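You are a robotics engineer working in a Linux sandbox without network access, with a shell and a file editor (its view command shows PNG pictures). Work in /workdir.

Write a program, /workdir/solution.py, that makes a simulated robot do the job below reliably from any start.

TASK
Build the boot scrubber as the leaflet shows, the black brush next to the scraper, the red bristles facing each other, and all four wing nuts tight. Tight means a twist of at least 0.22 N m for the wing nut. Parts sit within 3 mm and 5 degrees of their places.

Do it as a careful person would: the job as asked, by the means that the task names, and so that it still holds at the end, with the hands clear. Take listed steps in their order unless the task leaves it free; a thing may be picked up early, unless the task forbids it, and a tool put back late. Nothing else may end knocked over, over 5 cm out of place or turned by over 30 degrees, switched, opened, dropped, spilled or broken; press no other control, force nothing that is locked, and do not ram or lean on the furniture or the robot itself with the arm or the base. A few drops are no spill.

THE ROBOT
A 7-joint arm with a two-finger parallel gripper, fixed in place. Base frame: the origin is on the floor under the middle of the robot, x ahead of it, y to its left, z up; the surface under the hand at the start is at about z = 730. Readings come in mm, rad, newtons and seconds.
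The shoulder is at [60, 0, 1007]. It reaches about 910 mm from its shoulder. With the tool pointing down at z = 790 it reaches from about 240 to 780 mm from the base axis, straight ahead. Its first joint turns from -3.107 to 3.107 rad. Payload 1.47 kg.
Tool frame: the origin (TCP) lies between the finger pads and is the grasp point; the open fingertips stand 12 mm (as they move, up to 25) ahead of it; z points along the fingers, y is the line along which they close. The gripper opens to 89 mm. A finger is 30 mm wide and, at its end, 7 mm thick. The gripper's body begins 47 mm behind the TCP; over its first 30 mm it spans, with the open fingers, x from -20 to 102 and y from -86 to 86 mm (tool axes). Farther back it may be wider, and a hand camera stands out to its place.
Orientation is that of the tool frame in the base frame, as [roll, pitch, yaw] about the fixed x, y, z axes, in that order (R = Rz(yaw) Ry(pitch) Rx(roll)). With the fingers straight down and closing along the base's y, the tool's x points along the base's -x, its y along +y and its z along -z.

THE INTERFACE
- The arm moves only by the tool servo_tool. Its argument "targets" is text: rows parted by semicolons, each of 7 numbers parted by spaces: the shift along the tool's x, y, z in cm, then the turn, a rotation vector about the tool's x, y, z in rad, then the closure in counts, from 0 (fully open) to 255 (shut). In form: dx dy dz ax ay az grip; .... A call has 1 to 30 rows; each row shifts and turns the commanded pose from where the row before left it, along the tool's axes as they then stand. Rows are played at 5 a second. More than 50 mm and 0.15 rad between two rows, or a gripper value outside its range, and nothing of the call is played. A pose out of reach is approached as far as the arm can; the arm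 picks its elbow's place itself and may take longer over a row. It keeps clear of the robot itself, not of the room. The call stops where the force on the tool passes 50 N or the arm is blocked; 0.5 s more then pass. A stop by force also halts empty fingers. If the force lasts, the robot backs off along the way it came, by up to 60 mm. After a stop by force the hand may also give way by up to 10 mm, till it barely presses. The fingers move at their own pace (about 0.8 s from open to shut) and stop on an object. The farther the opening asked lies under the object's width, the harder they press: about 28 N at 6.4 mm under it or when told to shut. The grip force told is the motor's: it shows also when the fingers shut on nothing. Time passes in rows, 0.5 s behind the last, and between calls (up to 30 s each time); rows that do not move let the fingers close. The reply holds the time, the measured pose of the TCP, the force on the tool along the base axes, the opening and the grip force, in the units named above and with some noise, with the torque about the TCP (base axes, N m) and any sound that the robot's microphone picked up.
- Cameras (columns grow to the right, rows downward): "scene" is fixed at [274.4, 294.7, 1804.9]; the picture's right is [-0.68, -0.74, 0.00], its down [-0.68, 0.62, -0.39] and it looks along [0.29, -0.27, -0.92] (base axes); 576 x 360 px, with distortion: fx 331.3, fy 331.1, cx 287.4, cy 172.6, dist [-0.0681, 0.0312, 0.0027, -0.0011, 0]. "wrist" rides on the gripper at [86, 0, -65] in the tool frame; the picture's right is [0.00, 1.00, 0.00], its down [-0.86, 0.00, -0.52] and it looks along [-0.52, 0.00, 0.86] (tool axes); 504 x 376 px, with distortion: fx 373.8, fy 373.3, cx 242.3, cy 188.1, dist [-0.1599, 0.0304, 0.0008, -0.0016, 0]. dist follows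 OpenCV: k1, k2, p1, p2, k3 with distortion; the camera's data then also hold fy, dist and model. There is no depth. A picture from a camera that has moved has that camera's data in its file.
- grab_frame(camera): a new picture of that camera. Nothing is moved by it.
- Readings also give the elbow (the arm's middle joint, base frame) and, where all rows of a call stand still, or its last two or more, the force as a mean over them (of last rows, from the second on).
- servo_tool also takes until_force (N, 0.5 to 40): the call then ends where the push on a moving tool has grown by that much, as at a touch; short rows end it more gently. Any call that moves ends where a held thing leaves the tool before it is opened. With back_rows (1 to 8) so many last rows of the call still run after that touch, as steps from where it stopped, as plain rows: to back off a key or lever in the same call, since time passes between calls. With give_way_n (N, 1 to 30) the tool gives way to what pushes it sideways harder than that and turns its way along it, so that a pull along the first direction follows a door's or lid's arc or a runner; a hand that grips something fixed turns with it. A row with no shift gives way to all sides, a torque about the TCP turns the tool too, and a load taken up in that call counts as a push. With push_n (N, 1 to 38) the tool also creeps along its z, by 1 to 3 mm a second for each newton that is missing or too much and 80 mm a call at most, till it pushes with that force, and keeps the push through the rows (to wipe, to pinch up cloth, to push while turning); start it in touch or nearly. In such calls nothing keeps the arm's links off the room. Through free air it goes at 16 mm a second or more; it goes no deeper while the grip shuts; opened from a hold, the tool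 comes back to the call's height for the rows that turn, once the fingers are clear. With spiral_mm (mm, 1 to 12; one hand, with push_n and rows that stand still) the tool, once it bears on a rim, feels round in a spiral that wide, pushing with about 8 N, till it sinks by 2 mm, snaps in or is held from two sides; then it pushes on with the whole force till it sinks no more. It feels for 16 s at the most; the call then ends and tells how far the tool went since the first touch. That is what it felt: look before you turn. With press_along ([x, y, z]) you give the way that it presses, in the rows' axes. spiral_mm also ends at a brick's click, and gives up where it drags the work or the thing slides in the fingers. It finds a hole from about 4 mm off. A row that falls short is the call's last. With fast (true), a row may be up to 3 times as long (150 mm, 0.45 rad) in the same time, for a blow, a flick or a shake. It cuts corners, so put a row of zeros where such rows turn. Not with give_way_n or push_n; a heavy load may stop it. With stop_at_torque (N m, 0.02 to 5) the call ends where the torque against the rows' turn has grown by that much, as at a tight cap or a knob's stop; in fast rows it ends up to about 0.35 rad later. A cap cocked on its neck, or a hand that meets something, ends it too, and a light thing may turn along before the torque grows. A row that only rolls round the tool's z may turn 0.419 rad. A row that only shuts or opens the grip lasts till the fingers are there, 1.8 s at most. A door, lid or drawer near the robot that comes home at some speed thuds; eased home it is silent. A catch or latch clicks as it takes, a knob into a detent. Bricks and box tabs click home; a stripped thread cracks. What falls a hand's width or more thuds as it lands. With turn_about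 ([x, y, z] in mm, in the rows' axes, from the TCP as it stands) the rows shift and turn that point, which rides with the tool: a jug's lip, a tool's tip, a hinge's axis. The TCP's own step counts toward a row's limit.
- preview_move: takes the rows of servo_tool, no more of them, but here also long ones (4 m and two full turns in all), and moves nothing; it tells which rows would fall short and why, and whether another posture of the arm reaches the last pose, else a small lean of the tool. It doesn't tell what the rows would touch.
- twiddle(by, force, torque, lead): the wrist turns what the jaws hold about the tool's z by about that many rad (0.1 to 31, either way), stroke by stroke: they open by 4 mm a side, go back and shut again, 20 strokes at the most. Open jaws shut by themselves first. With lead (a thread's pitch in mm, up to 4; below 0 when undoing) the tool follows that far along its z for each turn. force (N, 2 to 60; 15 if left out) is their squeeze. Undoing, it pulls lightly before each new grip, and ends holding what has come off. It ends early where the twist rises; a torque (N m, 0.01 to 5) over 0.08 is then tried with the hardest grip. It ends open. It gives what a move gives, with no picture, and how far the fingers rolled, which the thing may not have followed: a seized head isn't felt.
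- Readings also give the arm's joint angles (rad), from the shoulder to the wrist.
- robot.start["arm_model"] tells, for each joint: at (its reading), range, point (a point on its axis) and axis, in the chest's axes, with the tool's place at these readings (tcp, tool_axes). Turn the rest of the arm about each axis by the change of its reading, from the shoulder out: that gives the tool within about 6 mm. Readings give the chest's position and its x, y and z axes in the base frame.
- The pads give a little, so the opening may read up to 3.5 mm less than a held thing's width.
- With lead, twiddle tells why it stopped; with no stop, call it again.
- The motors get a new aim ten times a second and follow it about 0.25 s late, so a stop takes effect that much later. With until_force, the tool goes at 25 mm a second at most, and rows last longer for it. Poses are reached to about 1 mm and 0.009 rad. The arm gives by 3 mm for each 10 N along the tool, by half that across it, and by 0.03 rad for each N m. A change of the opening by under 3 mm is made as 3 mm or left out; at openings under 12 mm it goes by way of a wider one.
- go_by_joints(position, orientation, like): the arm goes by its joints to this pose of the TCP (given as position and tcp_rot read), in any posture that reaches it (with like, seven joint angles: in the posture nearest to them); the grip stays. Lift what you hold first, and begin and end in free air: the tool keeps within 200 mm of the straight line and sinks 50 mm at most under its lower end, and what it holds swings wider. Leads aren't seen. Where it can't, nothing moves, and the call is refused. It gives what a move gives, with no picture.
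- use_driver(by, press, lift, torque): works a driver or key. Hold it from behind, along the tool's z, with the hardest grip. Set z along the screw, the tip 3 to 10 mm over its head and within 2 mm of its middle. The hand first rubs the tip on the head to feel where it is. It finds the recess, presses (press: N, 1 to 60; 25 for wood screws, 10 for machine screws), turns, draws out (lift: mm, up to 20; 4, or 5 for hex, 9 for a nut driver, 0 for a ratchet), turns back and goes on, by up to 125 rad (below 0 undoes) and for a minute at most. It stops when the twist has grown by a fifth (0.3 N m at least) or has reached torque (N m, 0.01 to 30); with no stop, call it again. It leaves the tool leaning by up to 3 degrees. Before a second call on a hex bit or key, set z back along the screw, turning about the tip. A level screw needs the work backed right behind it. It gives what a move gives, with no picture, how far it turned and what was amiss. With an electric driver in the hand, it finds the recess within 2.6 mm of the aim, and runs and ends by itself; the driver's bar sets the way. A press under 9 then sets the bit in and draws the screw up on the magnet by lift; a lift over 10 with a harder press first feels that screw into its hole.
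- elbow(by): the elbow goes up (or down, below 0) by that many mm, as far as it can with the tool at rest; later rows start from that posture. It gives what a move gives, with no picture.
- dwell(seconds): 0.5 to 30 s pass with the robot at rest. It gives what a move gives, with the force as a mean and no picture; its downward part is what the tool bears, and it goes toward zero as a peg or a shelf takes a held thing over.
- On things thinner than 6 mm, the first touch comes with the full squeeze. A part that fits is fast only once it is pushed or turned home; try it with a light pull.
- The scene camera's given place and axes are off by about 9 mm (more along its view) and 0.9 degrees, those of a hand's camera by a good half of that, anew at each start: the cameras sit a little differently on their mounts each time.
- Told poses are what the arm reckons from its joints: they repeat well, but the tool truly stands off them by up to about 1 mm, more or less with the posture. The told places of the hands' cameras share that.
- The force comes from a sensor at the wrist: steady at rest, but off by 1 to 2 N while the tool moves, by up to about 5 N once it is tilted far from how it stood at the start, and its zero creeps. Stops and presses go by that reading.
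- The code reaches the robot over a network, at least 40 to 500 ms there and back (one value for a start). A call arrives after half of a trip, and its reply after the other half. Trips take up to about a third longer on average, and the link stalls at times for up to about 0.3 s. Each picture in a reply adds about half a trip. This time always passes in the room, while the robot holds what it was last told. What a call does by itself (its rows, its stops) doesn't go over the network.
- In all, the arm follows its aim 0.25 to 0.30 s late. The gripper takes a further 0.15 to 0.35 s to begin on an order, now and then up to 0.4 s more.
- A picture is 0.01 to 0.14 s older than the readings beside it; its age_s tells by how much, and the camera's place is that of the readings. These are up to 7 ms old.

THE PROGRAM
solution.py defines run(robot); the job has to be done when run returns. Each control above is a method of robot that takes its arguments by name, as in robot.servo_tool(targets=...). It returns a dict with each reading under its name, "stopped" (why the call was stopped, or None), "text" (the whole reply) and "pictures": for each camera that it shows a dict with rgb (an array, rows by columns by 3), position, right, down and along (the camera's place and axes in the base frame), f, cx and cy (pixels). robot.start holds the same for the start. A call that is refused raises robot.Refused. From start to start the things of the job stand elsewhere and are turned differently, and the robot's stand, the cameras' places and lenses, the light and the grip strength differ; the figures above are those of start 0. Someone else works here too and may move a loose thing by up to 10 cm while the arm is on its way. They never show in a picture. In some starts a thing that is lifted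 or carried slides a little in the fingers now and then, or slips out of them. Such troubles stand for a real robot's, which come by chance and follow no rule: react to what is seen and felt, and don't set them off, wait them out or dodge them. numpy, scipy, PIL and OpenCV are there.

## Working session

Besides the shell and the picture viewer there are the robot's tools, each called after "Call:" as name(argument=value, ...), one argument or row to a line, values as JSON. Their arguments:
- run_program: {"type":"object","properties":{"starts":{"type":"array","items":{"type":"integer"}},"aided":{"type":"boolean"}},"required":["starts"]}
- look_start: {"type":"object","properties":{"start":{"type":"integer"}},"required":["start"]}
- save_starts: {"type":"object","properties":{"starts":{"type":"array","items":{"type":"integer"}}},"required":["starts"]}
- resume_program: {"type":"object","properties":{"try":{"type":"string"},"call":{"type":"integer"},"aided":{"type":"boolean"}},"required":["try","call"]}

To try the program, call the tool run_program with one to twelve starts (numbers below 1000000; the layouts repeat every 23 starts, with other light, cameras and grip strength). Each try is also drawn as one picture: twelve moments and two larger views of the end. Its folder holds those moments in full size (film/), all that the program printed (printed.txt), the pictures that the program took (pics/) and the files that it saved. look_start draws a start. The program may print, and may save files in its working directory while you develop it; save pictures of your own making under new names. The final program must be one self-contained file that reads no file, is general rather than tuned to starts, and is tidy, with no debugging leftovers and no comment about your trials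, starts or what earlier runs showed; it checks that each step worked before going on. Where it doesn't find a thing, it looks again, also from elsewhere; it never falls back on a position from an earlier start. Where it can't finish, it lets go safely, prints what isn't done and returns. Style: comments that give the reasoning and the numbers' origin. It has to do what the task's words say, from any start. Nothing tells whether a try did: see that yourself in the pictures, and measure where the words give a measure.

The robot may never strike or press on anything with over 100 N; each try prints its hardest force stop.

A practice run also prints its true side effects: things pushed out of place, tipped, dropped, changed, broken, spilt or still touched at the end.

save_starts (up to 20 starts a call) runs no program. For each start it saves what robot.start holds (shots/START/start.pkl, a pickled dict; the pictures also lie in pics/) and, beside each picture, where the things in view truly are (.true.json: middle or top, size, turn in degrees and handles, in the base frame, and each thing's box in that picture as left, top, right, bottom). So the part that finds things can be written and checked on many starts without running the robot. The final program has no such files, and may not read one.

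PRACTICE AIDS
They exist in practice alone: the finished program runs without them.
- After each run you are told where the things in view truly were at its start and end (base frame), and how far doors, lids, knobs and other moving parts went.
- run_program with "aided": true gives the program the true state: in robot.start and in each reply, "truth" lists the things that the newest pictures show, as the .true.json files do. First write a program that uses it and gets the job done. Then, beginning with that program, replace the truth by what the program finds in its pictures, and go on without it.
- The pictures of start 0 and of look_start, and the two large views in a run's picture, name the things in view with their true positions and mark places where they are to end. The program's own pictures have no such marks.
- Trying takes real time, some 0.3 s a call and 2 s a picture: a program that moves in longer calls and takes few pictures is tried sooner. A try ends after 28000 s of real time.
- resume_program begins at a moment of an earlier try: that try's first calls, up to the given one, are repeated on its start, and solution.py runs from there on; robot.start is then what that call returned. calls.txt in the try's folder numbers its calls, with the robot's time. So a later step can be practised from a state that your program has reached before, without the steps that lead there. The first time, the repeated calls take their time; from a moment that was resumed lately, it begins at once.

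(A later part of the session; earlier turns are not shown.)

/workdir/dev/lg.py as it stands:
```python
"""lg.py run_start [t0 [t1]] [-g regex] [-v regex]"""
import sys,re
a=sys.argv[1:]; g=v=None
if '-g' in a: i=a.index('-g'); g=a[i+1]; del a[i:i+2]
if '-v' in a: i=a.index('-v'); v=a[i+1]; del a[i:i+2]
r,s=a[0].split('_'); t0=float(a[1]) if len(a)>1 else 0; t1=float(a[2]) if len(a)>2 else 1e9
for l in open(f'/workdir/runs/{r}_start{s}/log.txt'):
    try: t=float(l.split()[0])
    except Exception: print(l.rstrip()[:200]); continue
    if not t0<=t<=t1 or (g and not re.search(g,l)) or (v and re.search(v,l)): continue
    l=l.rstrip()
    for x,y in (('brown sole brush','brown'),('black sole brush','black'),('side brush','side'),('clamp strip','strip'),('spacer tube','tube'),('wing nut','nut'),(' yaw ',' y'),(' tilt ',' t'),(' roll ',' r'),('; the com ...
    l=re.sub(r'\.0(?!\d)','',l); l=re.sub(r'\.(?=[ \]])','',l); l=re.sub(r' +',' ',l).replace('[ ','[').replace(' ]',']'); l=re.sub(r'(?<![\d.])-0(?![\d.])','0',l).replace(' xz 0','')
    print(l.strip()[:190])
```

```bash
cd /workdir/dev; python3 lg.py 013_1 0 2000 -v 'found|twist' | cut -c1-210 | head -230
```

```text
13.7 base [672.3 -57.9 748.6] 0.14 0.93 mount [5.8 3.1 -0.9 0 0.1 -0.1]
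21.6 fetch brown [633.3 -358.1 761] y90 t0 call 16
36.6 seen 9 brown [633.5 -356.7 760.8] y90 t0 0.76 | [634 -359 760] y-90 t0
36.6 plan final y-90 t0 r0 w 40 58 cost 0 -> [684.3 -57.9 748.7] y-90 t0 r0
42.4 grip 40.1 off [0.3 -0.1 0.7] f [0.3 -0.1 0.2]
45.3 in hand 10 [1.1 0.1 -0.1] [0.94 76] w 40.1 brown [684 -57.9 881] y90 t0 | [685 -58 880] y-90 t0
50.3 lowered [0 0.1 5.8] drop 4.57 f [0.2 0.1 -0.3]
56.8 pressed 0 0.91 f [-0.1 0.3 1.1]
56.8 fetch brown [705.8 -358.4 760.8] y90 t0 call 31
61.8 seen 11 brown [705.4 -357.1 760.8] y90 t0 0.84 | [706 -359 760] y-90 t0
61.8 plan final y-90 t10 r0 w 40 58 cost 17.2 -> [746.3 -57.7 748.7] y-90 t10 r0
67.2 grip 40.1 off [0.3 0 -0.6] f [0.3 0.3 0.2]
70.2 in hand 12 [0 0 0] [0 0] w 40.1 brown [746.7 -57 881.2] y90 t0 | [748 -59 881] y-90 t0
75.2 lowered [-0.3 0.3 5.3] drop 3.35 f [0 0.1 -0.5]
81.6 pressed 0 1.29 f [-0.3 0.2 1.1]
81.6 fetch black [778 -358.2 761.1] y90 t0 call 47
86.2 seen 13 black [777.2 -358.2 760.9] y90 t0 0.95 | [778 -359 760] y-90 t0
86.2 plan stage y-93 t9 r-20 w 44 70 cost 150 rough -> [372.5 -158.6 730.6] y-13 t9 r-20
92.4 grip 41.2 off [1.9 -2.3 -4.3] f [-1 0.4 5.1]
97 in hand 14 [0.8 0 0.1] [0.94 60] w 38.8 black [372.7 -158.1 880.7] y170 t0 | [373 -159 881] y-10 t5
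101.8 put down dz 1.31 True
104.6 fetch black [373.1 -158.8 751] y170 t0 call 61
111.4 seen 15 black [371.9 -159 749.8] y170 t0 0.97 | [373 -160 749] y-10 t0
111.4 plan final y170 t10 r0 w 40 58 cost 10 -> [622.3 -58 748.6] y-90 t10 r0
117.4 grip 40.1 off [0.3 0.1 0.4] f [0.1 0.1 0.2]
121.4 in hand 16 [-0.3 0 0] [0.86 68] w 40.1 black [622.8 -57.1 880.2] y-90 t0 | [624 -58 879] y90 t0
126.3 lowered [-0.3 0.2 5.5] drop 4.27 f [0 -0.2 -0.4]
132.6 pressed 0 1.17 f [-0.5 -0.1 1.2]
132.6 fetch scraper [572.2 -357.5 764.9] y90 t0 call 76
138.4 seen 17 scraper [572.2 -358.1 765.2] y90 t0 0.98 | [573 -359 766] y-90 t0
138.4 plan final y-90 t10 r0 w 4 22 cost 10 -> [574.3 -58.2 748.6] y-90 t10 r0
143 grip 4 off [0.2 0.2 0.2] f [0.3 -0.2 0.2]
146.8 in hand 18 [0.2 0 -0.1] [0.77 132] w 4 scraper [574.2 -59.9 885.3] y90 t0 | [575 -61 886] y-90 t0
154.4 lowered [0.1 0.2 1.1] drop 0 f [0 -0.2 -1.5]
160.2 pressed 0 1.04 f [-0.1 -0.2 0.9]
160.2 fetch tube [463.6 174.3 748.6] y3 t0 call 93
164.5 seen 19 tube [464.1 174.6 748.6] y8 t0 1 | [465 173 748] y-105 t0
168.4 seen 20 tube [464.1 174.4 748.5] y-1 t0 0.98 | [465 173 748] y-105 t0
168.4 plan final y30 t0 r0 w 20 38 cost 0 -> [616.1 33.9 748.6] y1 t0 r0
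172.6 grip 19.9 off [0.2 -0.4 -0.1] f [-0.1 -0.3 0.5]
176.3 in hand 21 [-0.2 0.1 -0.1] [0.89 62] w 19.9 tube [615.9 35.3 879.1] y-30 t0 | [617 34 879] y-134 t0
186.2 lowered [0.9 0 2.9] drop 1.18 f [0 -0.2 0.2]
188.8 seated? (22 (0.9711846113204956 112) array([0.5 0.2 -0.1]))
188.8 fetch tube [574.6 224.3 759.6] y5 t0 call 111
190.6 seen 23 tube [575.2 224.3 759.6] y5 t0 1 | [576 223 759] y-116 t0
194 seen 24 tube [575.2 224.4 759.4] y-2 t0 1 | [576 223 759] y-116 t0
194 plan final y30 t0 r0 w 20 38 cost 0 -> [752.1 34.3 748.6] y2 t0 r0
198.1 grip 19.6 off [0 -0.2 0.2] f [-0.1 -0.4 0.4]
202.3 in hand 25 [-0.1 0.1 -0.1] [0.92 58] w 19.6 tube [746.1 34.2 879.5] y-30 t0 | [747 33 879] y-145 t0
212.2 lowered [0.3 0 2.8] drop 1.45 f [-0.1 -0.2 0.4]
214.8 seated? (26 (0.7161794900894165 112) array([0.6 0 0]))
214.8 fetch tube [457.5 307 740.4] y100 t90 call 128
217.6 seen 27 tube [457.8 307.2 740.4] y100 t90 xz -1 0.98 | [459 306 739] y-80 t90
223.3 seen 28 tube [457.9 307.1 740] y100 t90 xz -2 0.78 | [459 306 739] y-80 t90
223.3 plan stage y10 t-20 r0 w 20 38 cost 2 -> [446.6 221.5 730.6] y-30 t70 r0
227.4 grip 18.4 off [0.2 0.2 0.2] f [-0.1 -0.2 0.3]
232.9 in hand 29 [0.3 0.1 0.1] [0.69 48] w 18.4 tube [446.7 221.2 925.6] y58 t0 | [448 220 925] y-97 t180
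238.8 put down dz -0.09 True
241.6 fetch tube [446.4 222.5 748.5] y58 t0 call 144
246.8 seen 30 tube [446.6 222 748.5] y5 t0 1
250.8 seen 31 tube [446.8 222.1 748.3] y11 t0 1
250.8 plan final y30 t0 r0 w 20 38 cost 0 -> [616.5 -150.1 748.7] y-11 t0 r0
254.9 grip 19.6 off [0.1 0.1 -0.4] f [-0.1 -0.4 0.7]
259 in hand 32 [0 0.1 -0.1] [0.95 58] w 19.6 tube [616.3 -148.5 879.9] y-30 t0 | [618 -149 880] y-138 t179
266.1 lowered [0.6 0.1 69.7] drop 2.31 f [-0.1 0 0.2] stopped
268.3 seated? (33 (0.7182508111000061 112) array([0.1 0 0]))
268.3 fetch tube [590.1 360.4 740.4] y173 t90 xz 2 call 162
271.6 seen 34 tube [590.2 360.9 740.4] y174 t90 xz 1 0.99 | [592 359 739] y-7 t90
276.6 seen 35 tube [590.5 360.8 740.2] y173 t90 xz -7 0.82 | [592 359 739] y-7 t90
276.6 plan stage y83 t-20 r0 w 20 38 cost 2 -> [446.6 241.5 730.6] y-17 t70 r0
280.9 grip 18.4 off [0.6 0.1 -0.3] f [-0.4 -0.3 0.2]
287.5 in hand 36 [0 0.1 0.1] [0.57 48] w 18.4 tube [447 241.7 900.2] y66 t0 | [448 240 899] y-40 t1
293.1 put down dz -0.07 True
295.9 fetch tube [446.5 241.5 748.5] y66 t0 call 178
301.1 seen 37 tube [446.9 241.3 748.5] y-5 t0 1 | [448 240 748] y-40 t0
305.9 seen 38 tube [447.2 241.3 748.4] y-4 t0 0.93 | [448 240 748] y-40 t0
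305.9 plan final y30 t10 r0 w 20 38 cost 10 -> [752.5 -149.7 748.7] y-11 t10 r0
310.1 grip 18.8 off [0.5 -0.2 -0.8] f [-0.1 0.1 0.9]
313.9 in hand 39 [-0.1 0 -0.1] [0.69 54] w 18.8 tube [752.7 -150.6 879.5] y-45 t0 | [754 -152 879] y-80 t1
323.1 lowered [-0.1 0.3 1.9] drop 0 f [-0.2 0 0.4]
325.7 seated? (40 (0.897862434387207 112) array([-0.4 -0.7 0]))
325.7 fetch side [724.8 206 759] y-180 t0 call 196
330.7 seen 41 side [725.4 206.5 758.8] y-180 t0 0.76 | [726 206 758] y-90 t0
330.7 plan final y0 t0 r0 w 57 75 cost 30 -> [684.1 34.1 784.6] y0 t0 r0
335.8 grip 56.8 off [0.8 -0.5 -0.5] f [-0.4 -0.2 0.3]
338.9 in hand 42 DOUBT [0 0 0] [0.43 300 0.45] w 56.8 side [684.1 20.3 879] y-180 t0 | [684 19 879] y-90 t0
346.8 lowered [0 0.3 1.5] drop 0 f [-0.3 -0.3 -0.8]
353.7 pressed 0 1.43 f [-0.6 -0.2 1.3]
353.7 fetch side [696.9 287.1 758.7] y-180 t0 call 212
360.1 seen 43 side [697.4 288.5 758.8] y-180 t0 0.75 | [698 288 758] y-90 t0
360.1 plan final y0 t0 r0 w 57 75 cost 0 -> [684.5 -149.9 784.7] y-180 t0 r0
365.4 grip 56.8 off [-0.2 -0.4 -0.6] f [0.1 0 0.6]
370.6 in hand 44 DOUBT [0 0 0] [0.45 278 0.44] w 56.8 side [684.4 -136.2 878.6] y1 t0 | [686 -137 878] y90 t0
377.6 lowered [0.4 0.3 34.4] drop 0 f [-1.3 0.1 -0.7] stopped
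384.5 pressed 0 1.21 f [-0.7 0.2 1.5]
384.5 fetch strip [697 114 753] y0 t0 call 229
394.9 seen 45 strip [697.3 114.5 751.8] y0 t0 0.75 | [698 113 751] y-90 t0
394.9 plan final y-180 t0 r-8 w 28 46 cost 32 -> [684.1 34.1 818.6] y0 t0 r-8
399.9 grip 27.9 off [0.4 0.1 -0.4] f [-0.3 -0.2 1.9]
405.7 in hand 46 [-0.6 0.4 -0.2] [0.91 246] w 27.9 strip [683.2 34.1 870.8] y-179 t0 | [685 33 871] y90 t4
411.4 lowered [-0.4 -0.5 5.3] drop 3.88 f [0 -0.2 -0.6]
417.9 pressed 0 0.71 f [-0.9 -0.1 1.5]
417.9 fetch strip [697.5 -230.2 752.8] y0 t0 call 246
423.1 seen 47 strip [696.5 -229.9 751.5] y0 t0 0.81 | [698 -231 751] y-90 t0
423.1 plan final y0 t0 r-8 w 28 46 cost 32 -> [684.5 -149.9 818.7] y0 t0 r-8
428 grip 27.9 off [0.5 -0.5 -1.1] f [-0.5 -0.1 0.5]
430.8 in hand 48 [-0.4 0.4 -0.4] [0.63 246] w 27.9 strip [684 -149.9 869.6] y0 t1 xz -1 | [686 -151 870] y-90 t4
435.2 touch at -2.42 f [-0.1 -0.2 -1] t [6 0 0]
437.2 in hand 49 [-0.1 0.2 -0.2] [0.6 246] w 27.9 strip [684.5 -150.5 870.1] y0 t1 | [686 -151 871] y-90 t4
443.4 lowered [-0.2 -0.7 4.2] drop 3.18 f [-3.6 -0.3 -0.1]
449.6 pressed 0 0.78 f [-0.4 0.2 1.7]
449.6 fetch nut [476.1 -110.3 738.1] y-40 t89 xz 19 call 269
452.8 seen 50 nut [474.6 -109.7 732.6] y-40 t88 xz 17 0.92 | [477 -111 738] y-40 t90
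452.8 TROUBLE the hand cannot get at it
452.8 fetch nut [443.8 -268.2 738.8] y-137 t89 call 272
454.6 seen 51 nut [444.3 -267.9 739.9] y-138 t82 xz 6 0.86 | [445 -269 738] y-138 t90
462.6 seen 52 nut [444.5 -267.8 738.4] y42 t88 xz 1 0.92 | [445 -269 738] y-138 t90
462.6 plan stage y132 t0 r0 w 39.6 51.6 cost 30 -> [445.3 -179.9 732.7] y32 t73 r0
467.4 grip 38.8 off [0.5 0.6 -0.8] f [-0.2 0 0.3]
472.1 in hand 53 [-0.1 -0.1 -0.1] [0.91 134] w 38.8 nut [447.1 -178.3 954.6] y-58 t15 | [448 -179 954] y121 t16
478 put down dz -0.34 True
481.2 fetch nut [447.7 -177.9 741] y-58 t0 call 288
486.6 seen 54 nut [443 -179 736.2] y-59 t6 xz -6 0.78 | [445 -180 740] y121 t0
490.6 seen 55 nut [444.8 -179.7 741] y122 t0 0.79 | [445 -180 740] y121 t0
492.6 plan final y-58 t0 r0 w 3 18 cost 0 -> [616.5 -150 828.7] y-15 t0 r0
495.8 grip 3.6 off [-0.2 -0.7 -0.3] f [-0.3 -0.3 0.3]
499 in hand 56 [0 0 0] [0.84 34] w 3.6 nut [616.7 -149.9 872] y165 t0 | [617 -151 872] y165 t0
504.2 lowered [0 0.8 1.8] drop 0 f [-0.2 -0.3 0.2]
507.8 stroke 0 1.49 turned 0 f [-0.1 0 0.2] tz 3 w 13.7
515 stroke -1.8 1.4 turned 1.14 f [-0.2 -0.3 -0.4] tz 3 w 12.7
523.4 stroke -1.87 1.39 turned 3.99 f [-0.2 0 0.5] tz 3 w 13.1
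531.2 stroke -1.9 1.38 turned 6.9 f [-0.4 -0.3 0.2] tz 2 w 13.7
538.7 stroke -1.89 1.38 turned 9.82 f [-0.4 0.4 0.2] tz 3 w 13.1
546.6 stroke -1.91 1.4 turned 12.74 f [-0.6 0.1 0.3] tz 3 w 13.7
554.1 stroke -1.89 1.39 turned 15.69 f [-0.6 -0.2 0.4] tz 3 w 13.1
561.3 stroke -1.88 1.39 turned 18.62 f [-0.4 0.3 0.5] tz 3 w 13.7
568.9 stroke -1.9 1.39 turned 21.55 f [-0.5 -0.2 0] tz 3 w 14.1
576.9 stroke -1.89 1.38 turned 24.48 f [-0.7 -0.4 0.2] tz 2 w 13.1
583.9 stroke -1.89 1.38 turned 27.41 f [0.1 0.1 -0.1] tz 2 w 13.7
590.9 stroke -1.9 1.4 turned 30.32 f [-0.4 -0.4 0.3] tz 2 w 13.1
598.3 stroke -1.88 0.36 turned 33.27 f [-0.2 -1 0.1] tz 10 w 10.4 stopped
599.1 TROUBLE turning was stopped (row 3: the held thing left the tool)
599.9 fetch nut [451.9 -340.3 738.2] y83 t103 xz -2 call 333
601.5 seen 57 nut [451.2 -339.4 732.8] y-98 t91 xz -1 0.89 | [454 -341 738] y82 t90
605.1 seen 58 nut [452.4 -340.4 738.1] y83 t90 0.9 | [454 -341 738] y82 t90
605.1 plan stage y-7 t0 r0 w 39.6 51.6 cost 30 -> [445.5 -239.9 732.7] y33 t75 r0
609.6 grip 38.8 off [0.1 0.1 -0.8] f [-0.3 -0.5 0.7]
615.7 in hand 59 [-0.3 -0.2 -0.2] [0.94 132] w 38.8 nut [447.3 -238.9 953.1] y122 t15 | [448 -240 953] y122 t15
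620.7 put down dz 2.18 True
623.5 fetch nut [448 -238.5 741.1] y122 t0 call 348
628.6 seen 60 nut [444.4 -238.5 741.1] y122 t0 0.53 | [446 -240 740] y122 t0
632.3 seen 61 nut [445.1 -239.3 740.9] y122 t0 0.69 | [446 -240 740] y122 t0
632.3 plan final y-58 t0 r0 w 3 18 cost 0 -> [616.5 -150 828.7] y-15 t0 r0
636.2 grip 3.6 off [0.9 -0.4 -0.4] f [0.2 -0.6 2]
640 in hand 62 [0.2 0 0] [0.78 34] w 3.6 nut [616.2 -151.1 872.1] y165 t0 | [617 -152 872] y165 t0
644.3 touch at 1.34 f [-0.3 -0.3 0.7] t [6 -1 -2]
653.4 spiral to [-4.6 -2.5 7] way 6.97 row 2: it sank and bears again or is held from two sides
655 in hand 63 [0.1 0 0] [0.82 34] w 3.6 nut [616.3 -149.5 871.6] y165 t0 | [617 -150 871] y165 t1
658.8 touch at 0.99 f [0 -0.4 0.9] t [5 1 -2]
671.5 spiral to [2.7 0.7 6.7] way 6.97 row 2: it sank and bears again or is held from two sides
673.1 in hand 64 [-0.3 -0.1 0] [0.8 34] w 3.6 nut [616.4 -150.2 871.9] y165 t0 | [617 -151 872] y165 t0
676.6 touch at 1.68 f [-0.5 -0.2 0.8] t [7 -4 -1]
684.2 spiral to [-8.3 -4.8 6.4] way 6.97 None
686 in hand 65 [0 0 0] [0.8 34] w 3.6 nut [615.5 -149 869.9] y165 t0 | [617 -150 870] y165 t0
689.3 touch at 1.47 f [0.1 -0.8 1.2] t [5 -7 -2]
702.3 spiral to [-11.9 -7.2 1.9] way 6.97 None
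702.3 lowered [-11.9 -7.2 1.9] drop 0 f [-2.2 -1.3 6.5]
708.1 stroke -0.04 1.51 turned 0 f [0.1 -0.8 0.7] tz -2 w 12.3
715.1 stroke -1.78 1.39 turned 1.2 f [-0.3 -0.2 0.1] tz -1 w 12.3
722.3 stroke -1.89 1.41 turned 4.03 f [0 -0.4 0.5] tz -2 w 12.3
729.5 stroke -1.88 1.38 turned 6.97 f [0 -0.3 0.1] tz -2 w 12.3
736.9 stroke -1.89 1.37 turned 9.89 f [-0.2 -0.2 -0.1] tz -2 w 12.3
744.1 stroke -1.88 1.38 turned 12.8 f [-0.5 -0.4 0.4] tz -3 w 12.7
751.2 stroke -1.91 1.39 turned 15.71 f [-0.2 -0.4 0.1] tz -2 w 12.7
758.2 stroke -1.88 1.38 turned 18.65 f [-0.3 -0.2 -0.3] tz -2 w 12.7
765.3 stroke -1.9 1.38 turned 21.56 f [-0.1 -0.6 0] tz -2 w 12.7
772.5 stroke -1.88 1.37 turned 24.49 f [-0.2 -0.4 0.1] tz -2 w 12.7
779.5 stroke -1.9 1.38 turned 27.39 f [0.3 -0.7 0.2] tz -1 w 12.7
786.6 stroke -1.88 1.37 turned 30.32 f [-0.2 -0.3 0.2] tz -2 w 12.7
793.6 stroke -1.91 1.39 turned 33.23 f [-0.2 -0.4 -0.1] tz -2 w 12.7
801 stroke -1.87 1.38 turned 36.17 f [0.1 -0.4 0.3] tz -2 w 12.7
808 stroke -1.91 1.4 turned 39.07 f [-0.2 -0.5 0.1] tz -1 w 12.7
815 stroke -1.88 1.38 turned 42.02 f [-0.3 0.3 0.5] tz -3 w 12.7
822 stroke -1.9 1.38 turned 44.93 f [-0.2 0.3 0] tz -2 w 12.7
829 stroke -1.88 1.37 turned 47.87 f [0 -0.3 0] tz -4 w 12.7
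830.4 TROUBLE it does not sit in its place
831.2 fetch nut [501.4 -423 749.8] y138 t89 xz 20 call 423
835 seen 66 nut [503.3 -423.6 749.8] y138 t89 xz 12 0.93 | [504 -424 749] y-41 t90
839.9 seen 67 nut [503.2 -423.3 748.8] y138 t90 xz 17 0.94 | [504 -424 749] y-41 t90
839.9 plan stage y-132 t0 r0 w 37.9 49.9 cost 30 grounded -> [445.2 -298.8 732.7] y8 t75 r0
847.3 grip 38 off [0.3 -1.1 -0.8] f [0.6 -0.5 3]
849.2 swing refused [435.7 -300.2 936.4] y8 t75 r0 [-0.72 0.52 -0.09 1.43 0.05 1.19 1.49] [-1.09 0.05 0 2.49 1.7 1.17 -2.52]
856.1 in hand 68 [0 0 -0.1] [0.85 136] w 38 nut [447.4 -298.1 918.8] y-98 t15 xz 4 | [449 -299 918] y83 t15
861.1 put down dz 1.88 True
863.9 fetch nut [448 -298.2 741.1] y-99 t0 call 442
869.2 seen 69 nut [447.4 -299.5 741.1] y-100 t0 0.75 | [449 -300 740] y80 t0
874.1 seen 70 nut [447.6 -299.5 741.1] y-100 t0 0.8 | [449 -300 740] y80 t0
874.1 plan final y-100 t0 r0 w 3 18 cost 0 -> [616.5 -150 828.7] y-45 t0 r0
878.1 grip 3.6 off [0.5 0.1 -0.2] f [0 -0.4 0]
881.9 in hand 71 [0.4 0 0] [0.87 34] w 3.6 nut [616.2 -151.5 872.4] y-45 t0 | [617 -152 872] y135 t0
887.1 lowered [0.1 0.1 2.5] drop 1.06 f [0 -0.4 0.1]
890.5 stroke 0.52 1.53 turned 0 f [0.2 -0.1 0.1] tz -1 w 12.7
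897.5 stroke -1.76 1.41 turned 0.65 f [0.2 -0.3 0.1] tz -1 w 12.7
904.5 stroke -1.89 1.4 turned 3.47 f [0.6 -0.1 -0.2] tz -1 w 12.7
911.5 stroke -1.89 1.38 turned 6.4 f [0.4 -0.2 0.2] tz -1 w 12.7
918.6 stroke -1.89 1.38 turned 9.32 f [0.5 0 0.1] tz -2 w 12.7
925.8 stroke -1.89 1.39 turned 12.24 f [0.1 -0.2 -0.1] tz -1 w 12.7
932.8 stroke -1.88 1.38 turned 15.17 f [0.1 -0.3 0.2] tz -1 w 12.7
939.6 stroke -1.9 1.38 turned 18.08 f [0.1 -0.3 0] tz -2 w 12.7
946.6 stroke -1.89 1.38 turned 21 f [0.2 -0.3 -0.2] tz -2 w 12.7
953.6 stroke -1.9 1.38 turned 23.91 f [0.1 -0.4 0] tz -1 w 12.7
960.6 stroke -1.89 1.39 turned 26.84 f [-0.1 0 -0.4] tz -1 w 12.7
967.7 stroke -1.9 1.4 turned 29.78 f [0 -0.2 -0.2] tz -3 w 12.7
974.9 stroke -1.88 1.37 turned 32.72 f [0 -0.5 0] tz -2 w 12.7
981.9 stroke -1.9 1.38 turned 35.62 f [0 -0.9 -0.1] tz -2 w 12.7
989 stroke -1.89 1.4 turned 38.54 f [0.6 -0.4 -0.2] tz -2 w 12.7
995.8 stroke -1.9 1.39 turned 41.48 f [-0.2 -0.3 0.2] tz -2 w 12.7
1003.6 stroke -1.9 1.38 turned 44.41 f [0 -0.2 0.1] tz -2 w 12.7
1010.9 stroke -1.88 1.37 turned 47.34 f [-0.1 -0.2 -0.2] tz -1 w 12.7
1012.2 TROUBLE it does not sit in its place
1013.1 fetch nut [671.4 -204.7 754.7] y94 t43 xz 43 call 495
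1016.8 seen 72 nut [675.8 -203 745.5] y70 t70 xz 2 0.98 | [676 -204 748] y69 t119
1016.8 TROUBLE the hand cannot get at it
1016.8 fetch nut [616.5 -150 832] y-44 t0 call 498
1020.1 not confirmed 73 nut [616.5 -150 832] y-44 t0 0 | [648 -103 833] y-140 t1
1020.1 TROUBLE it is not where it was
1020.1 fetch nut [597.7 -214.8 749.6] y-105 t90 xz -19 call 500
1023.6 seen 74 nut [597.6 -214.8 749.7] y75 t89 xz 14 0.89 | [599 -215 749] y-106 t90
1029.9 seen 75 nut [597.7 -214.4 748.9] y75 t90 xz 18 0.93 | [599 -215 749] y-106 t90
1032.2 plan stage y-105 t0 r0 w 20.2 32.2 cost 100 rough -> [452 -149.1 738.6] y-25 t0 r0Exception ignored on flushing sys.stdout:
BrokenPipeError: [Errno 32] Broken pipe
```

View /workdir/runs/013_start1/film.png

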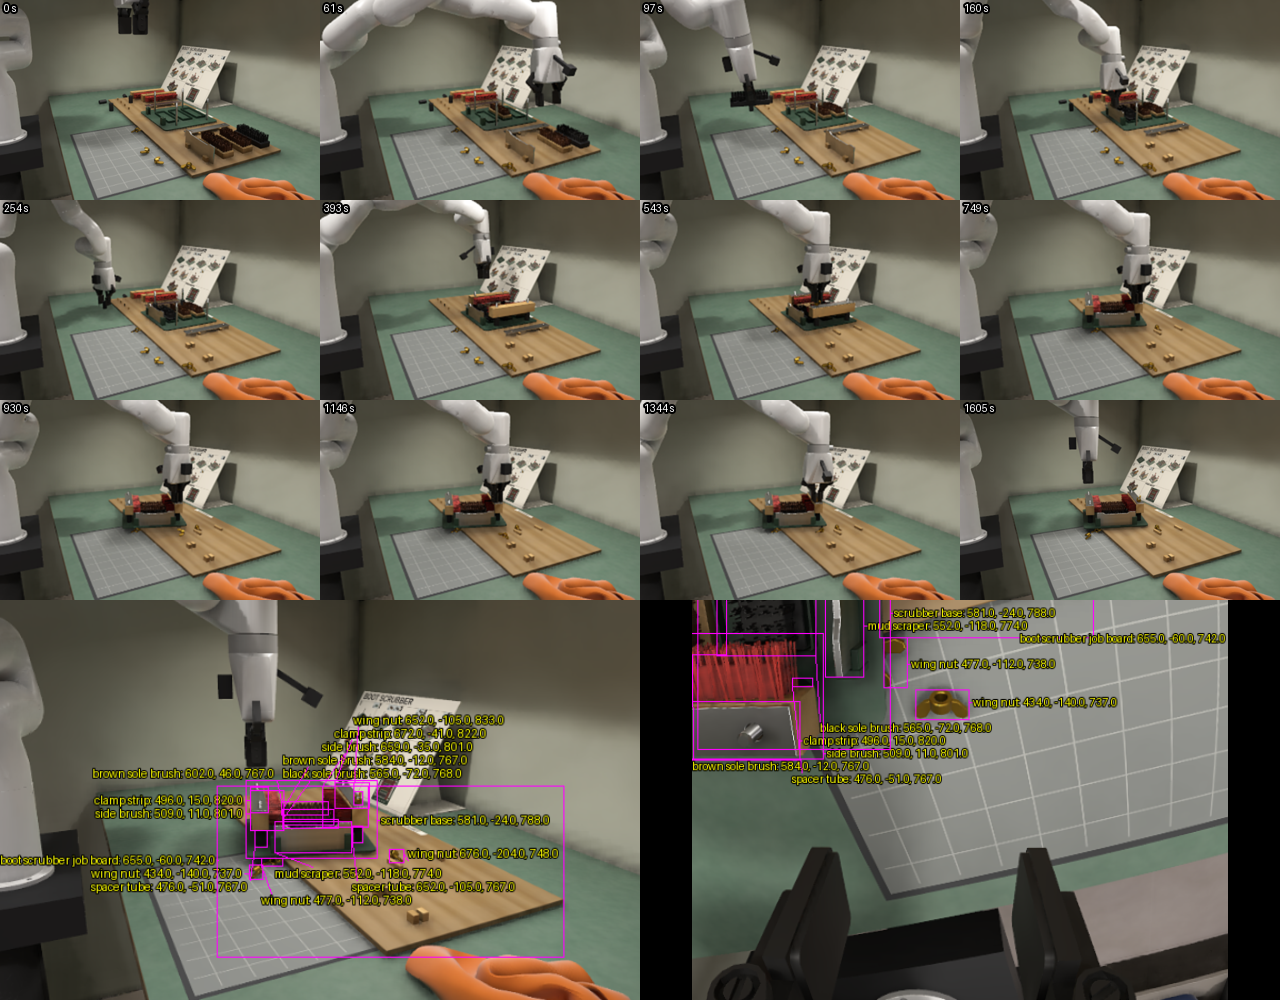

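```bash
cd /workdir/dev; grep -h -o "row [0-9]*: [a-z ]*" ../runs/013_start*/trace.txt | sed 's/row [0-9]*: //' | sort | uniq -c; grep -n "left the tool" ../runs/013_start*/trace.txt | cut -c1-230; python3 lg.py 013_8 0 2000 -v 'twist' | cut -c1-170 | sed -n '14,70p'
```

```text
     12 it sank and bears again
      4 the force on the tool changed by as much as was ask 
     89 the force on the tool changed by as much as was aske 
      1 the force on the tool passed its limit at 
      6 the held thing left the tool
      9 the torque grew by the amount asked
../runs/013_start1/trace.txt:276:332 599.1 servo_tool 3 {} [617.1, -150.9, 858.3] f [-0.4, 0.0, 0.4] t [0.01, -0.05, -0.02] w 12.3 0.1 q [-0.17, 0.47, -0.11, 1.73, 0.06, 0.94, 0.46] stopped in row 3: the held thing left the tool; 
../runs/013_start20/trace.txt:152:192 369.0 servo_tool 5 {} [697.7, 245.1, 890.8] f [0.4, -0.2, 0.3] t [0.01, 0.06, -0.01] w 0.0 2.4 q [0.37, 0.87, 0.0, 0.98, -0.0, 1.3, 0.37] stopped in row 5: the held thing left the tool; the co
../runs/013_start20/trace.txt:257:309 631.9 servo_tool 3 {} [616.8, -100.4, 857.3] f [0.2, 0.3, 0.0] t [-0.03, 0.02, -0.02] w 14.4 0.0 q [-0.03, 0.44, -0.17, 1.79, 0.09, 0.92, 0.82] stopped in row 3: the held thing left the tool; 
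../runs/013_start20/trace.txt:310:368 781.5 servo_tool 3 {} [616.9, 83.1, 858.2] f [0.3, 0.3, -0.2] t [-0.03, 0.04, -0.01] w 14.1 1.5 q [0.36, 0.44, -0.24, 1.8, 0.13, 0.92, 1.51] stopped in row 3: the held thing left the tool; the
../runs/013_start20/trace.txt:428:502 1095.5 servo_tool 3 {} [752.7, 83.6, 857.6] f [0.2, 0.4, -0.1] t [-0.06, 0.02, -0.01] w 14.8 0.8 q [0.02, 0.98, 0.2, 0.9, -0.17, 1.28, -1.09] stopped in row 3: the held thing left the tool; th
../runs/013_start3/trace.txt:252:301 559.8 servo_tool 3 {} [616.6, -200.5, 857.3] f [0.2, -0.2, 0.2] t [0.03, 0.03, 0.0] w 15.3 1.3 q [-0.22, 0.52, -0.16, 1.66, 0.09, 0.97, 0.71] stopped in row 2: the held thing left the tool; the
22.9 found nut [484.2 -164.9 740.7] y-81 t154 xz -1 0.69 | [484 -165 740] y-81 t155
22.9 found nut [544.3 -48 749.4] y-20 t90 xz -16 0.88 | [544 -49 749] y-20 t90
22.9 found nut [472.8 3 740] y120 t87 xz -3 0.87 | [473 3 738] y120 t90
22.9 found nut [475.7 -212.2 738.7] y165 t90 xz 18 0.9 | [475 -212 738] y-14 t90
22.9 fetch brown [634.1 -158.6 761] y90 t0 call 16
39.7 seen 9 brown [633.1 -156.9 760.6] y92 t0 0.63 | [634 -159 760] y-90 t0
45 seen 10 brown [633.4 -156.4 760.6] y91 t0 0.61 | [634 -159 760] y-90 t0
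49.4 seen 11 brown [633.3 -156.8 760.6] y92 t0 0.63 | [634 -159 760] y-90 t0
49.4 plan final y-88 t-5 r0 w 40 58 cost 5 -> [685 142 748.6] y90 t-5 r0
55 grip 40 off [-0.5 -0.1 0] f [0 0.3 0.1]
60.2 in hand 12 [1.6 0.2 -0.2] [0.9 84] w 40 brown [684.6 144 880.4] y-90 t1 | [685 143 880] y90 t0
65.1 lowered [-0.3 -0.1 5.2] drop 3.59 f [-0.2 0 -0.7]
71.6 pressed 0 0.98 f [-0.2 -0.4 1.1]
71.6 fetch brown [706 -158.6 760.7] y89 t0 call 39
77.9 seen 13 brown [706.2 -157.3 760.8] y91 t0 0.68 | [706 -159 760] y-90 t0
77.9 plan final y91 t0 r0 w 40 58 cost 14.4 -> [747 142.1 748.7] y90 t0 r0
83.8 grip 40 off [0.1 -0.3 0.3] f [0 0.1 0.1]
87.5 in hand 14 [0 0 0] [0 0] w 40 brown [743.1 139.6 881.8] y90 t0 | [744 138 881] y-90 t0
94.1 lowered [0.1 0.3 7.6] drop 4.26 f [-1.8 -0.2 1.7]
101.1 pressed 0 0.62 f [-0.5 -0.1 0.8]
101.1 fetch black [830.9 -183.1 755.3] y87 t15 xz -1 call 56
106.3 seen 15 black [828.8 -183.1 755.4] y88 t15 xz -1 0.75 | [831 -184 755] y-93 t24
106.3 plan stage y85 t-10 r17 w 44 70 cost 174 rough -> [388.7 -118.8 730.6] y-18 t-8 r32
112 grip 0 off [1.3 0.9 0.4] f [0.4 0 -0.3]
112 TROUBLE the fingers closed to 0 mm
114.8 fetch black [828.8 -183.1 755.4] y88 t15 xz -1 call 64
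118 not confirmed 16 black [828.8 -183.1 755.4] y88 t15 xz -1 0.28 | [850 -228 750] y-103 t98
118 found black [852 -228 750.2] y76 t0 0.89 | [850 -228 750] y-103 t98
118 TROUBLE it is not where it was
118 fetch black [852 -228 750.2] y76 t0 call 67
118 TROUBLE the hand cannot get at it
118 fetch black [852 -228 750.2] y76 t0 call 67
121.4 seen 17 black [848.1 -226.5 752.7] y76 t34 xz 1 0.76 | [850 -228 750] y-103 t98
121.4 TROUBLE the hand cannot get at it
121.4 fetch black [848.1 -226.5 752.7] y76 t34 xz 1 call 69
125.3 seen 18 black [847.8 -226.1 753.6] y77 t32 xz 2 0.78 | [850 -228 750] y-103 t98
125.3 TROUBLE the hand cannot get at it
125.3 fetch black [847.8 -226.1 753.6] y77 t32 xz 2 call 71
128.2 seen 19 black [849.2 -226.5 760.8] y76 t38 0.78 | [850 -228 750] y-103 t98
128.2 TROUBLE the hand cannot get at it
128.2 fetch black [849.2 -226.5 760.8] y76 t38 call 73
131.1 seen 20 black [846.8 -227 754.9] y76 t44 xz 2 0.79 | [850 -228 750] y-103 t98
131.1 TROUBLE the hand cannot get at it
131.1 fetch black [846.8 -227 754.9] y76 t44 xz 2 call 75
135 seen 21 black [847.9 -226.1 754.2] y76 t32 xz 2 0.79 | [850 -228 750] y-103 t98
135 TROUBLE the hand cannot get at it
135 fetch black [847.9 -226.1 754.2] y76 t32 xz 2 call 77
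137.8 seen 22 black [849.4 -228.4 765.7] y75 t38 xz 13 0.74 | [850 -228 750] y-103 t98
137.8 TROUBLE the hand cannot get at it
137.8 fetch black [849.4 -228.4 765.7] y75 t38 xz 13 call 79
140.7 seen 23 black [847.1 -226.4 755.4] y77 t43 xz 1 0.81 | [850 -228 750] y-103 t98
140.7 TROUBLE the hand cannot get at it
140.7 fetch black [847.1 -226.4 755.4] y77 t43 xz 1 call 81
144.6 seen 24 black [847.6 -226.4 753.3] y77 t32 xz 2 0.78 | [850 -228 750] y-103 t98
144.6 TROUBLE the hand cannot get at it
144.6 fetch black [847.6 -226.4 753.3] y77 t32 xz 2 call 83
147.7 seen 25 black [848.8 -228.8 763.3] y75 t38 xz 11 0.76 | [850 -228 750] y-103 t98
```

```bash
cd /workdir/dev; python3 lg.py 013_3 0 2000 -g 'TROUBLE|DOUBT|touch|spiral|stopped|not conf|tight|twist|over|SOUND|refused|pressed' | cut -c1-170 | head -120
```

```text
62.9 pressed 0 1.32 f [-0.3 0 1.2]
91.6 pressed 0 1.26 f [0.1 -0.1 0.9]
143.4 pressed 0 0.9 f [0.7 -0.3 0.9]
170.7 pressed 0 1.27 f [0.8 -0.1 1.2]
341 pressed 0 1.42 f [0.6 -0.6 1.2]
371.5 pressed 0 0.93 f [1 0 0.9]
405.6 pressed 0 0.87 f [-0.1 -0.2 1.7]
432.5 pressed 0 0.45 f [0.1 -0.1 1.8]
548.9 stroke -1.89 0.35 turned 33.13 f [0.2 0.1 0.6] tz 11 w 9.9 stopped
550.2 twist 0.44 0.17 w 10.8 6.3
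551.4 twist 0.5 0.19 w 11.2 7.2
552.7 twist 0.54 0.21 w 11.6 7.4
554 twist 0.57 0.23 w 12 8.5
555.3 twist 0.61 0.26 w 12.5 9.2
556.5 twist 0.64 0.28 w 12.5 9.3
557.8 twist 0.66 0.29 w 12.7 10.3
559.1 twist 0.68 0.31 w 12.7 10.2
559.8 TROUBLE turning was stopped (row 2: the held thing left the tool)
564 TROUBLE the hand cannot get at it
578.8 swing refused [434.7 -295.4 970.6] y22 t75 r0 [-0.84 0.32 -0.05 1.64 0.01 1.19 1.18] [-1.15 0.09 0 2.33 1.42 1.35 -2.4]
712.1 stroke -1.89 0.45 turned 33.62 f [-0.1 -0.3 0.4] tz 0 w 12.5 stopped
713.4 twist 0.54 0 w 12.5 0
714.7 twist 0.63 0.05 w 13.2 1.1
716.8 twist 0.7 -0.01 w 14.4 1.6
718 twist 0.79 0.01 w 12.7 0
720.2 twist 0.89 0 w 15.3 0.2
721.5 twist 0.97 0.66 w 13.2 22.1
721.5 tight after 36.13 z 0
726.5 TROUBLE the hand cannot get at it
729.9 not confirmed 58 nut [615.9 -202.2 831.8] y67 t0 0.26 | [616 -201 831] y-45 t0
729.9 TROUBLE it is not where it was
776.8 touch at -1.62 f [0.2 -0.6 1.1] t [9 -1 -2]
784.4 spiral to [-1.1 -0.2 5.2] way 6.85 row 2: it sank and bears again or is held from two sides
790.8 touch at -1.54 f [0.4 -0.7 1.3] t [7 -1 -1]
797.9 spiral to [-1 -0.4 5.4] way 6.85 row 2: it sank and bears again or is held from two sides
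803.9 touch at 0.38 f [0.1 -0.8 0.6] t [10 -1 0]
821.1 spiral to [-1.7 0.7 4.7] way 6.85 None
825.9 early touch at 5.48
830.5 early touch at 5.55
836.6 touch at 2.09 f [1.2 -1.4 1.4] t [7 -1 0]
853.9 spiral to [0.8 2.1 4.4] way 6.85 None
853.9 TROUBLE it would not go in
891.8 touch at -1.62 f [0.3 -0.2 1] t [5 4 -1]
899.4 spiral to [-1.9 -0.1 4.6] way 6.85 row 2: it sank and bears again or is held from two sides
905.9 touch at -0.69 f [-0.2 -0.4 0.7] t [5 5 0]
914.1 spiral to [-1.9 -0.2 4.7] way 6.85 row 2: it sank and bears again or is held from two sides
920.3 touch at -0.03 f [-0.3 0 0.3] t [5 4 1]
929.8 spiral to [-3.4 -0.2 4.5] way 6.85 row 2: it sank and bears again or is held from two sides
936.5 touch at -1.98 f [0.4 -0.4 1.5] t [5 1 0]
943.7 spiral to [-0.6 -0.1 4.6] way 6.85 row 2: it sank and bears again or is held from two sides
949.8 touch at -0.05 f [0.1 -0.6 0.8] t [8 1 1]
967 spiral to [-0.7 -0.4 4.1] way 6.85 None
972.3 stroke -0.04 0.17 turned 0 f [-2.3 -2.1 0.6] tz 0 w 15.3 stopped
973.5 twist 0.26 -0.01 w 15.3 15
974.8 twist 0.35 0.01 w 15.3 15.9
976.1 twist 0.45 0.16 w 15.3 15.1
977.4 twist 0.48 0.5 w 15.5 15.1
977.4 tight after 0.17 z 7.13
1016.4 TROUBLE the hand cannot get at it
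1019.8 TROUBLE the hand cannot get at it
1051.5 TROUBLE the hand cannot get at it
1055 TROUBLE the hand cannot get at it
1115.4 TROUBLE the hand cannot get at it
1119.2 TROUBLE the hand cannot get at it
1155.5 TROUBLE the hand cannot get at it
1172.3 in hand 103 DOUBT [0 0 0] [0.17 24 0.26] w 3.6 nut [750.4 -18 870.8] y0 t0 | [751 -17 872] y0 t0
1272.8 stroke -1.89 0.51 turned 33.47 f [0.5 -0.5 0] tz 3 w 7.6 stopped
1274.1 twist 0.61 0.01 w 12.5 0.1
1275.3 twist 0.7 0.04 w 13.2 1.3
1277.7 twist 0.8 0.01 w 13.2 0.1
1279 twist 0.89 0.01 w 13.2 0.1
1281.2 twist 0.99 0.01 w 18.8 1.3
1282.5 twist 1.08 0.03 w 13.6 0.6
1284.6 twist 1.17 0.56 w 16.4 16
1284.6 tight after 36.18 z 0
```

```bash
cd /workdir/dev; python3 lg.py 013_20 355 2000 -v 'stroke.*w [0-9.]*\s*$' | cut -c1-150 | head -150
```

```text
356.7 seated? (39 (0.8202530741691589 112) array([-0.1 0.3 0]))
356.7 fetch side [696.1 244.6 758.1] y180 t0 call 186
361 seen 40 side [696.8 245.3 757.9] y-180 t0 0.73 | [698 246 758] y-90 t0
361 plan final y0 t0 r0 w 57 75 cost 0 -> [683.3 83 783.8] y0 t0 r0
366.9 grip 56.6 off [0.2 -0.5 0.5] f [0.6 0 0.3]
369 TROUBLE a move was stopped (row 5: the held thing left the tool)
371.6 fetch side [696.2 336 757.8] y-180 t0 call 194
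375.4 seen 41 side [695.6 336.1 757.8] y179 t0 0.53 | [698 338 758] y-90 t0
375.4 plan final y-1 t0 r0 w 57 75 cost 7.2 -> [683.3 83 783.8] y0 t0 r0
381.6 grip 57.4 off [-1.7 0.2 -0.6] f [0.3 -0.2 0.8]
385.2 in hand 42 [0 -0.2 0.2] [0.77 154] w 57.4 side [683.1 68.8 877.7] y-180 t0 | [685 69 878] y-90 t1
394 lowered [-0.1 0.1 1.1] drop 0 f [0.5 0 -1.1]
401.8 pressed 0 0.68 f [0.2 -0.3 0.2]
405.5 found side [696.5 246.3 757.9] y-179 t0 0.87 | [698 248 758] y-89 t0
405.5 fetch side [696.5 246.3 757.9] y-179 t0 call 213
412.7 seen 44 side [695.8 247.5 758.1] y-179 t0 0.77 | [698 248 758] y-89 t0
412.7 plan final y-179 t0 r0 w 57 75 cost 0 -> [683.5 -101 784] y0 t0 r0
419.1 grip 56.6 off [0 -0.2 0.6] f [-0.4 -0.1 0.5]
425 in hand 45 DOUBT [0 0 0] [0.24 258 0.28] w 56.6 side [683.3 -88.3 877.7] y0 t0 | [683 -88 878] y90 t0
434.2 lowered [0.6 0 1.1] drop 0 f [0.4 -0.1 -1.4]
442 pressed 0 0.78 f [0 0 0.6]
442 fetch strip [696.3 162.5 752.2] y0 t0 call 229
447.2 seen 46 strip [695.7 163.2 751.1] y0 t0 0.85 | [698 163 751] y-90 t0
447.2 plan final y0 t0 r8 w 28 46 cost 32 -> [683.3 83 817.8] y0 t0 r8
452.6 grip 28.1 off [0 0.5 0.1] f [0.6 -0.2 0.1]
455.9 in hand 47 [-0.1 0.4 -0.3] [0.82 228] w 28.1 strip [683.1 82.1 870.1] y0 t0 | [685 82 871] y-90 t4
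462.6 lowered [0.3 0.4 5.5] drop 4.4 f [0.1 0 -0.8]
469.6 pressed 0 1.91 f [-0.1 -0.1 0.8]
469.6 fetch strip [696.4 -181.1 752.1] y0 t0 call 246
475.5 seen 48 strip [696.1 -181 750.9] y0 t0 0.82 | [698 -181 751] y-90 t0
475.5 plan final y0 t0 r-8 w 28 46 cost 32 -> [683.5 -101 818] y0 t0 r-8
481.4 grip 28.1 off [0.3 0.2 0] f [-0.1 0 0.5]
484.7 in hand 49 [-0.4 0.3 -0.4] [0.68 228] w 28.1 strip [683.1 -100.8 869.3] y0 t0 | [686 -101 870] y-90 t4
491.6 lowered [0 0.1 5.7] drop 4.46 f [0.4 -0.2 -0.7]
498.8 pressed 0 0.74 f [-0.3 0 1.5]
498.8 fetch nut [516.1 -232.2 751.4] y90 t0 call 263
502.8 seen 50 nut [516.4 -232.1 751.4] y-90 t0 0.92 | [518 -232 751] y-90 t0
507.8 seen 51 nut [516.5 -232.2 751.4] y-90 t0 0.93 | [518 -232 751] y-90 t0
507.8 found nut [433.6 -254.8 737.1] y-137 t88 0.99 | [436 -255 738] y-137 t90
507.8 plan final y-90 t0 r0 w 3 18 cost 0 -> [615.5 -101 828] y-15 t0 r0
512.5 grip 3.4 off [-0.8 -0.2 -0.1] f [0.6 -0.1 0.3]
516.6 in hand 52 [-0.3 0 0] [0.85 34] w 3.4 nut [615.5 -100.5 871.3] y-15 t0 | [617 -100 872] y-15 t0
523 lowered [0.1 -0.1 1] drop 0 f [3.6 -1.9 -6.6]
625.6 stroke -1.9 0.55 turned 33.38 f [0.5 -0.1 -0.2] tz -1 w 12.5 stopped
627 twist 0.65 0.09 w 14.4 3.7
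628.5 twist 0.71 0.14 w 15.2 4.8
629.9 twist 0.77 0.18 w 16 5.6
631.9 TROUBLE turning was stopped (row 3: the held thing left the tool)
632.9 fetch nut [433.6 -254.8 737.1] y-137 t88 call 310
635 seen 53 nut [434.2 -254.3 734.5] y-136 t80 xz 4 0.92 | [436 -255 738] y-137 t90
644.2 seen 54 nut [434.4 -254.7 738.1] y-137 t90 0.92 | [436 -255 738] y-137 t90
644.2 plan stage y133 t0 r0 w 39.6 51.6 cost 30 -> [444.4 -170.8 732] y33 t75 r0
649.7 grip 38.8 off [0 -0.2 0.4] f [0.4 0.1 0.1]
654.9 in hand 55 [0.1 -0.1 -0.1] [0.91 134] w 38.8 nut [446.6 -169.7 953.1] y123 t15 | [449 -169 953] y123 t15
661.3 put down dz 1.63 True
664.6 fetch nut [446.5 -168.9 740.4] y123 t0 call 326
670.3 seen 56 nut [443.4 -170.2 740.4] y121 t0 0.75 | [445 -170 740] y121 t0
675.3 seen 57 nut [443.7 -170.4 740.2] y-59 t0 0.8 | [445 -170 740] y121 t0
675.3 plan final y-59 t0 r0 w 3 18 cost 0 -> [615.3 83 827.9] y15 t0 r0
680.6 grip 3.4 off [0.1 -0.2 -0.6] f [0.9 -0.1 1.2]
684.3 in hand 58 [-0.1 0 0] [0.9 32] w 3.4 nut [615.6 82.9 871] y15 t0 | [617 83 871] y-165 t0
690.9 lowered [0.3 -0.1 1.6] drop 0 f [0.4 0 -0.3]
775 stroke -1.88 1.24 turned 27.72 f [0.3 0.1 -0.3] tz -1 w 12.9 stopped
776.5 twist 1.32 0.09 w 14.8 3.4
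777.9 twist 1.39 0.14 w 15.6 4.7
779.4 twist 1.45 0.16 w 16 5.5
781.5 TROUBLE turning was stopped (row 3: the held thing left the tool)
782.5 fetch nut [548.4 -182.8 748.5] y-162 t91 xz 18 call 369
785.3 seen 59 nut [548.3 -183.2 748.8] y16 t91 xz 2 0.93 | [550 -183 749] y18 t90
790.3 seen 60 nut [548.2 -182.8 747.7] y-162 t91 xz 17 0.88 | [550 -183 749] y18 t90
790.3 plan stage y-72 t0 r0 w 37.9 49.9 cost 30 grounded -> [444.8 -131.3 732] y49 t76 r0
798.4 grip 38 off [0 -0.5 -1.5] f [-0.2 0.9 2.7]
800.8 swing refused [437.1 -139.5 970.4] y49 t76 r0 [-0.34 0.2 -0.04 1.79 0 1.14 0.89] [-0.97 0.01 0 2.44 1.25 1.53 -2.48]
808.1 in hand 61 [-1.2 -0.5 -0.2] [0.85 142] w 38 nut [445.7 -129.7 951.5] y-59 t15 xz 4 | [447 -130 953] y122 t14
814.3 put down dz 3.56 True
817.7 fetch nut [446.6 -129.7 740.4] y-60 t0 call 387
823.5 seen 62 nut [446 -130.9 737.1] y-64 t7 xz -6 0.8 | [449 -131 740] y118 t0
828.5 seen 63 nut [447.3 -131.2 740.4] y117 t0 0.81 | [449 -131 740] y118 t0
831 plan final y-63 t0 r0 w 3 18 cost 0 -> [615.5 -101 828] y-15 t0 r0
834.8 grip 3.4 off [0.3 0 -0.3] f [0.2 -0.2 2.1]
838.4 in hand 64 [0 0 0] [0.96 32] w 3.4 nut [616 -101.1 871.5] y165 t0 | [617 -101 872] y165 t0
843.9 touch at -1.07 f [0.4 -0.1 0.1] t [4 2 -1]
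851.4 spiral to [-1.2 0 5.1] way 6.94 row 2: it sank and bears again or is held from two sides
853.6 in hand 65 [0 0 -0.1] [0.97 32] w 3.4 nut [615.7 -100.5 871.1] y165 t0 | [617 -100 872] y165 t0
859.2 touch at -0.99 f [-0.3 0.1 0.1] t [-2 3 0]
867.1 spiral to [-1 -0.3 4.9] way 6.94 row 2: it sank and bears again or is held from two sides
869.4 in hand 66 [0 0 0] [0.94 32] w 3.4 nut [615 -101.1 871] y165 t0 | [616 -101 872] y165 t1
874.6 touch at -0.48 f [0.1 0.4 0] t [-5 5 0]
882.4 spiral to [-2.6 -0.5 4.7] way 6.94 row 2: it sank and bears again or is held from two sides
884.6 in hand 67 [-0.1 0 -0.1] [0.94 32] w 3.4 nut [615.5 -101.2 871.4] y165 t0 | [617 -101 872] y165 t1
890.3 touch at -1.79 f [1.1 -0.4 0.4] t [-3 -3 0]
898.3 spiral to [1.8 0.3 4.6] way 6.94 row 2: it sank and bears again or is held from two sides
900.6 in hand 68 [-0.1 0 0] [0.93 32] w 3.4 nut [615.8 -100.5 870.3] y165 t0 | [618 -100 871] y165 t1
905.5 touch at -0.42 f [0.2 0.2 -0.1] t [-2 2 -1]
923 spiral to [-1.1 -1.6 4.1] way 6.94 None
924 lowered [-1.1 -1.6 4] drop 0 f [3.3 0 10.3]
928.6 stroke 0.14 0.73 turned 0 f [2.8 1.4 -0.4] tz 0 w 15.6 stopped
930.1 twist 0.81 0.08 w 15.6 4.7
932.1 twist 0.88 0.31 w 15.6 19.9
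933.5 twist 0.89 0.39 w 15.6 19.4
933.5 tight after 0.4 z 6.99
935.5 fetch nut [506.6 -368 749.4] y159 t90 xz 22 call 439
939.1 seen 69 nut [506.8 -367.4 748.8] y-22 t90 xz -3 0.94 | [508 -367 749] y-21 t90
944.5 seen 70 nut [506.7 -367.1 747.8] y159 t91 xz 17 0.92 | [508 -367 749] y-21 t90
944.5 plan stage y-111 t0 r0 w 37.85 49.85 cost 30 grounded -> [444.4 -250.6 732] y30 t76 r0
952 grip 38 off [0 -0.7 -0.9] f [1.7 -0.4 2.4]
954.5 swing refused [435 -255.6 970.2] y30 t76 r0 [-0.67 0.38 -0.04 1.54 0.02 1.21 1.22] [-1.13 0.07 0 2.36 1.37 1.42 -2.44]
962 in hand 71 [-0.9 -0.3 -0.1] [0.86 142] w 38 nut [446.4 -249.6 951.8] y-78 t15 xz 5 | [448 -250 953] y102 t14
967.8 put down dz 4.11 True
971.1 fetch nut [446.8 -248.8 740.4] y-79 t0 call 458
976.6 seen 72 nut [447.1 -250.3 740.4] y-81 t0 0.59 | [449 -250 740] y98 t0
982 seen 73 nut [447.2 -250.7 740.4] y-82 t0 0.71 | [449 -250 740] y98 t0
982 plan final y-82 t0 r0 w 3 18 cost 0 -> [751.3 83.1 827.8] y0 t0 r0
987 grip 3.4 off [0.4 -0.2 -0.8] f [0.5 0.4 1.4]
991.3 in hand 74 [0 0 0] [0.96 32] w 3.4 nut [745.2 82.3 870.8] y0 t0 | [747 83 871] y-180 t0
998.1 lowered [0 -0.5 0.4] drop 0 f [0.2 -0.3 -0.1]
1089 stroke -1.89 -1.42 turned 30.53 f [0.2 0.4 0] tz 0 w 12.5 stopped
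1090.5 twist -1.32 0 w 12.5 0.1
1091.9 twist -1.23 0.01 w 12.9 0.4
1093.4 twist -1.14 0.18 w 16 6.3
1095.5 TROUBLE turning was stopped (row 3: the held thing left the tool)
1096.6 fetch nut [615.3 83 832.7] y-133 t0 call 503
1098.8 not confirmed 75 nut [615.3 83 832.7] y-133 t0 0.2 | [616 83 832] y111 t0
1098.8 TROUBLE it is not where it was
1249.5 end 2169.37
```

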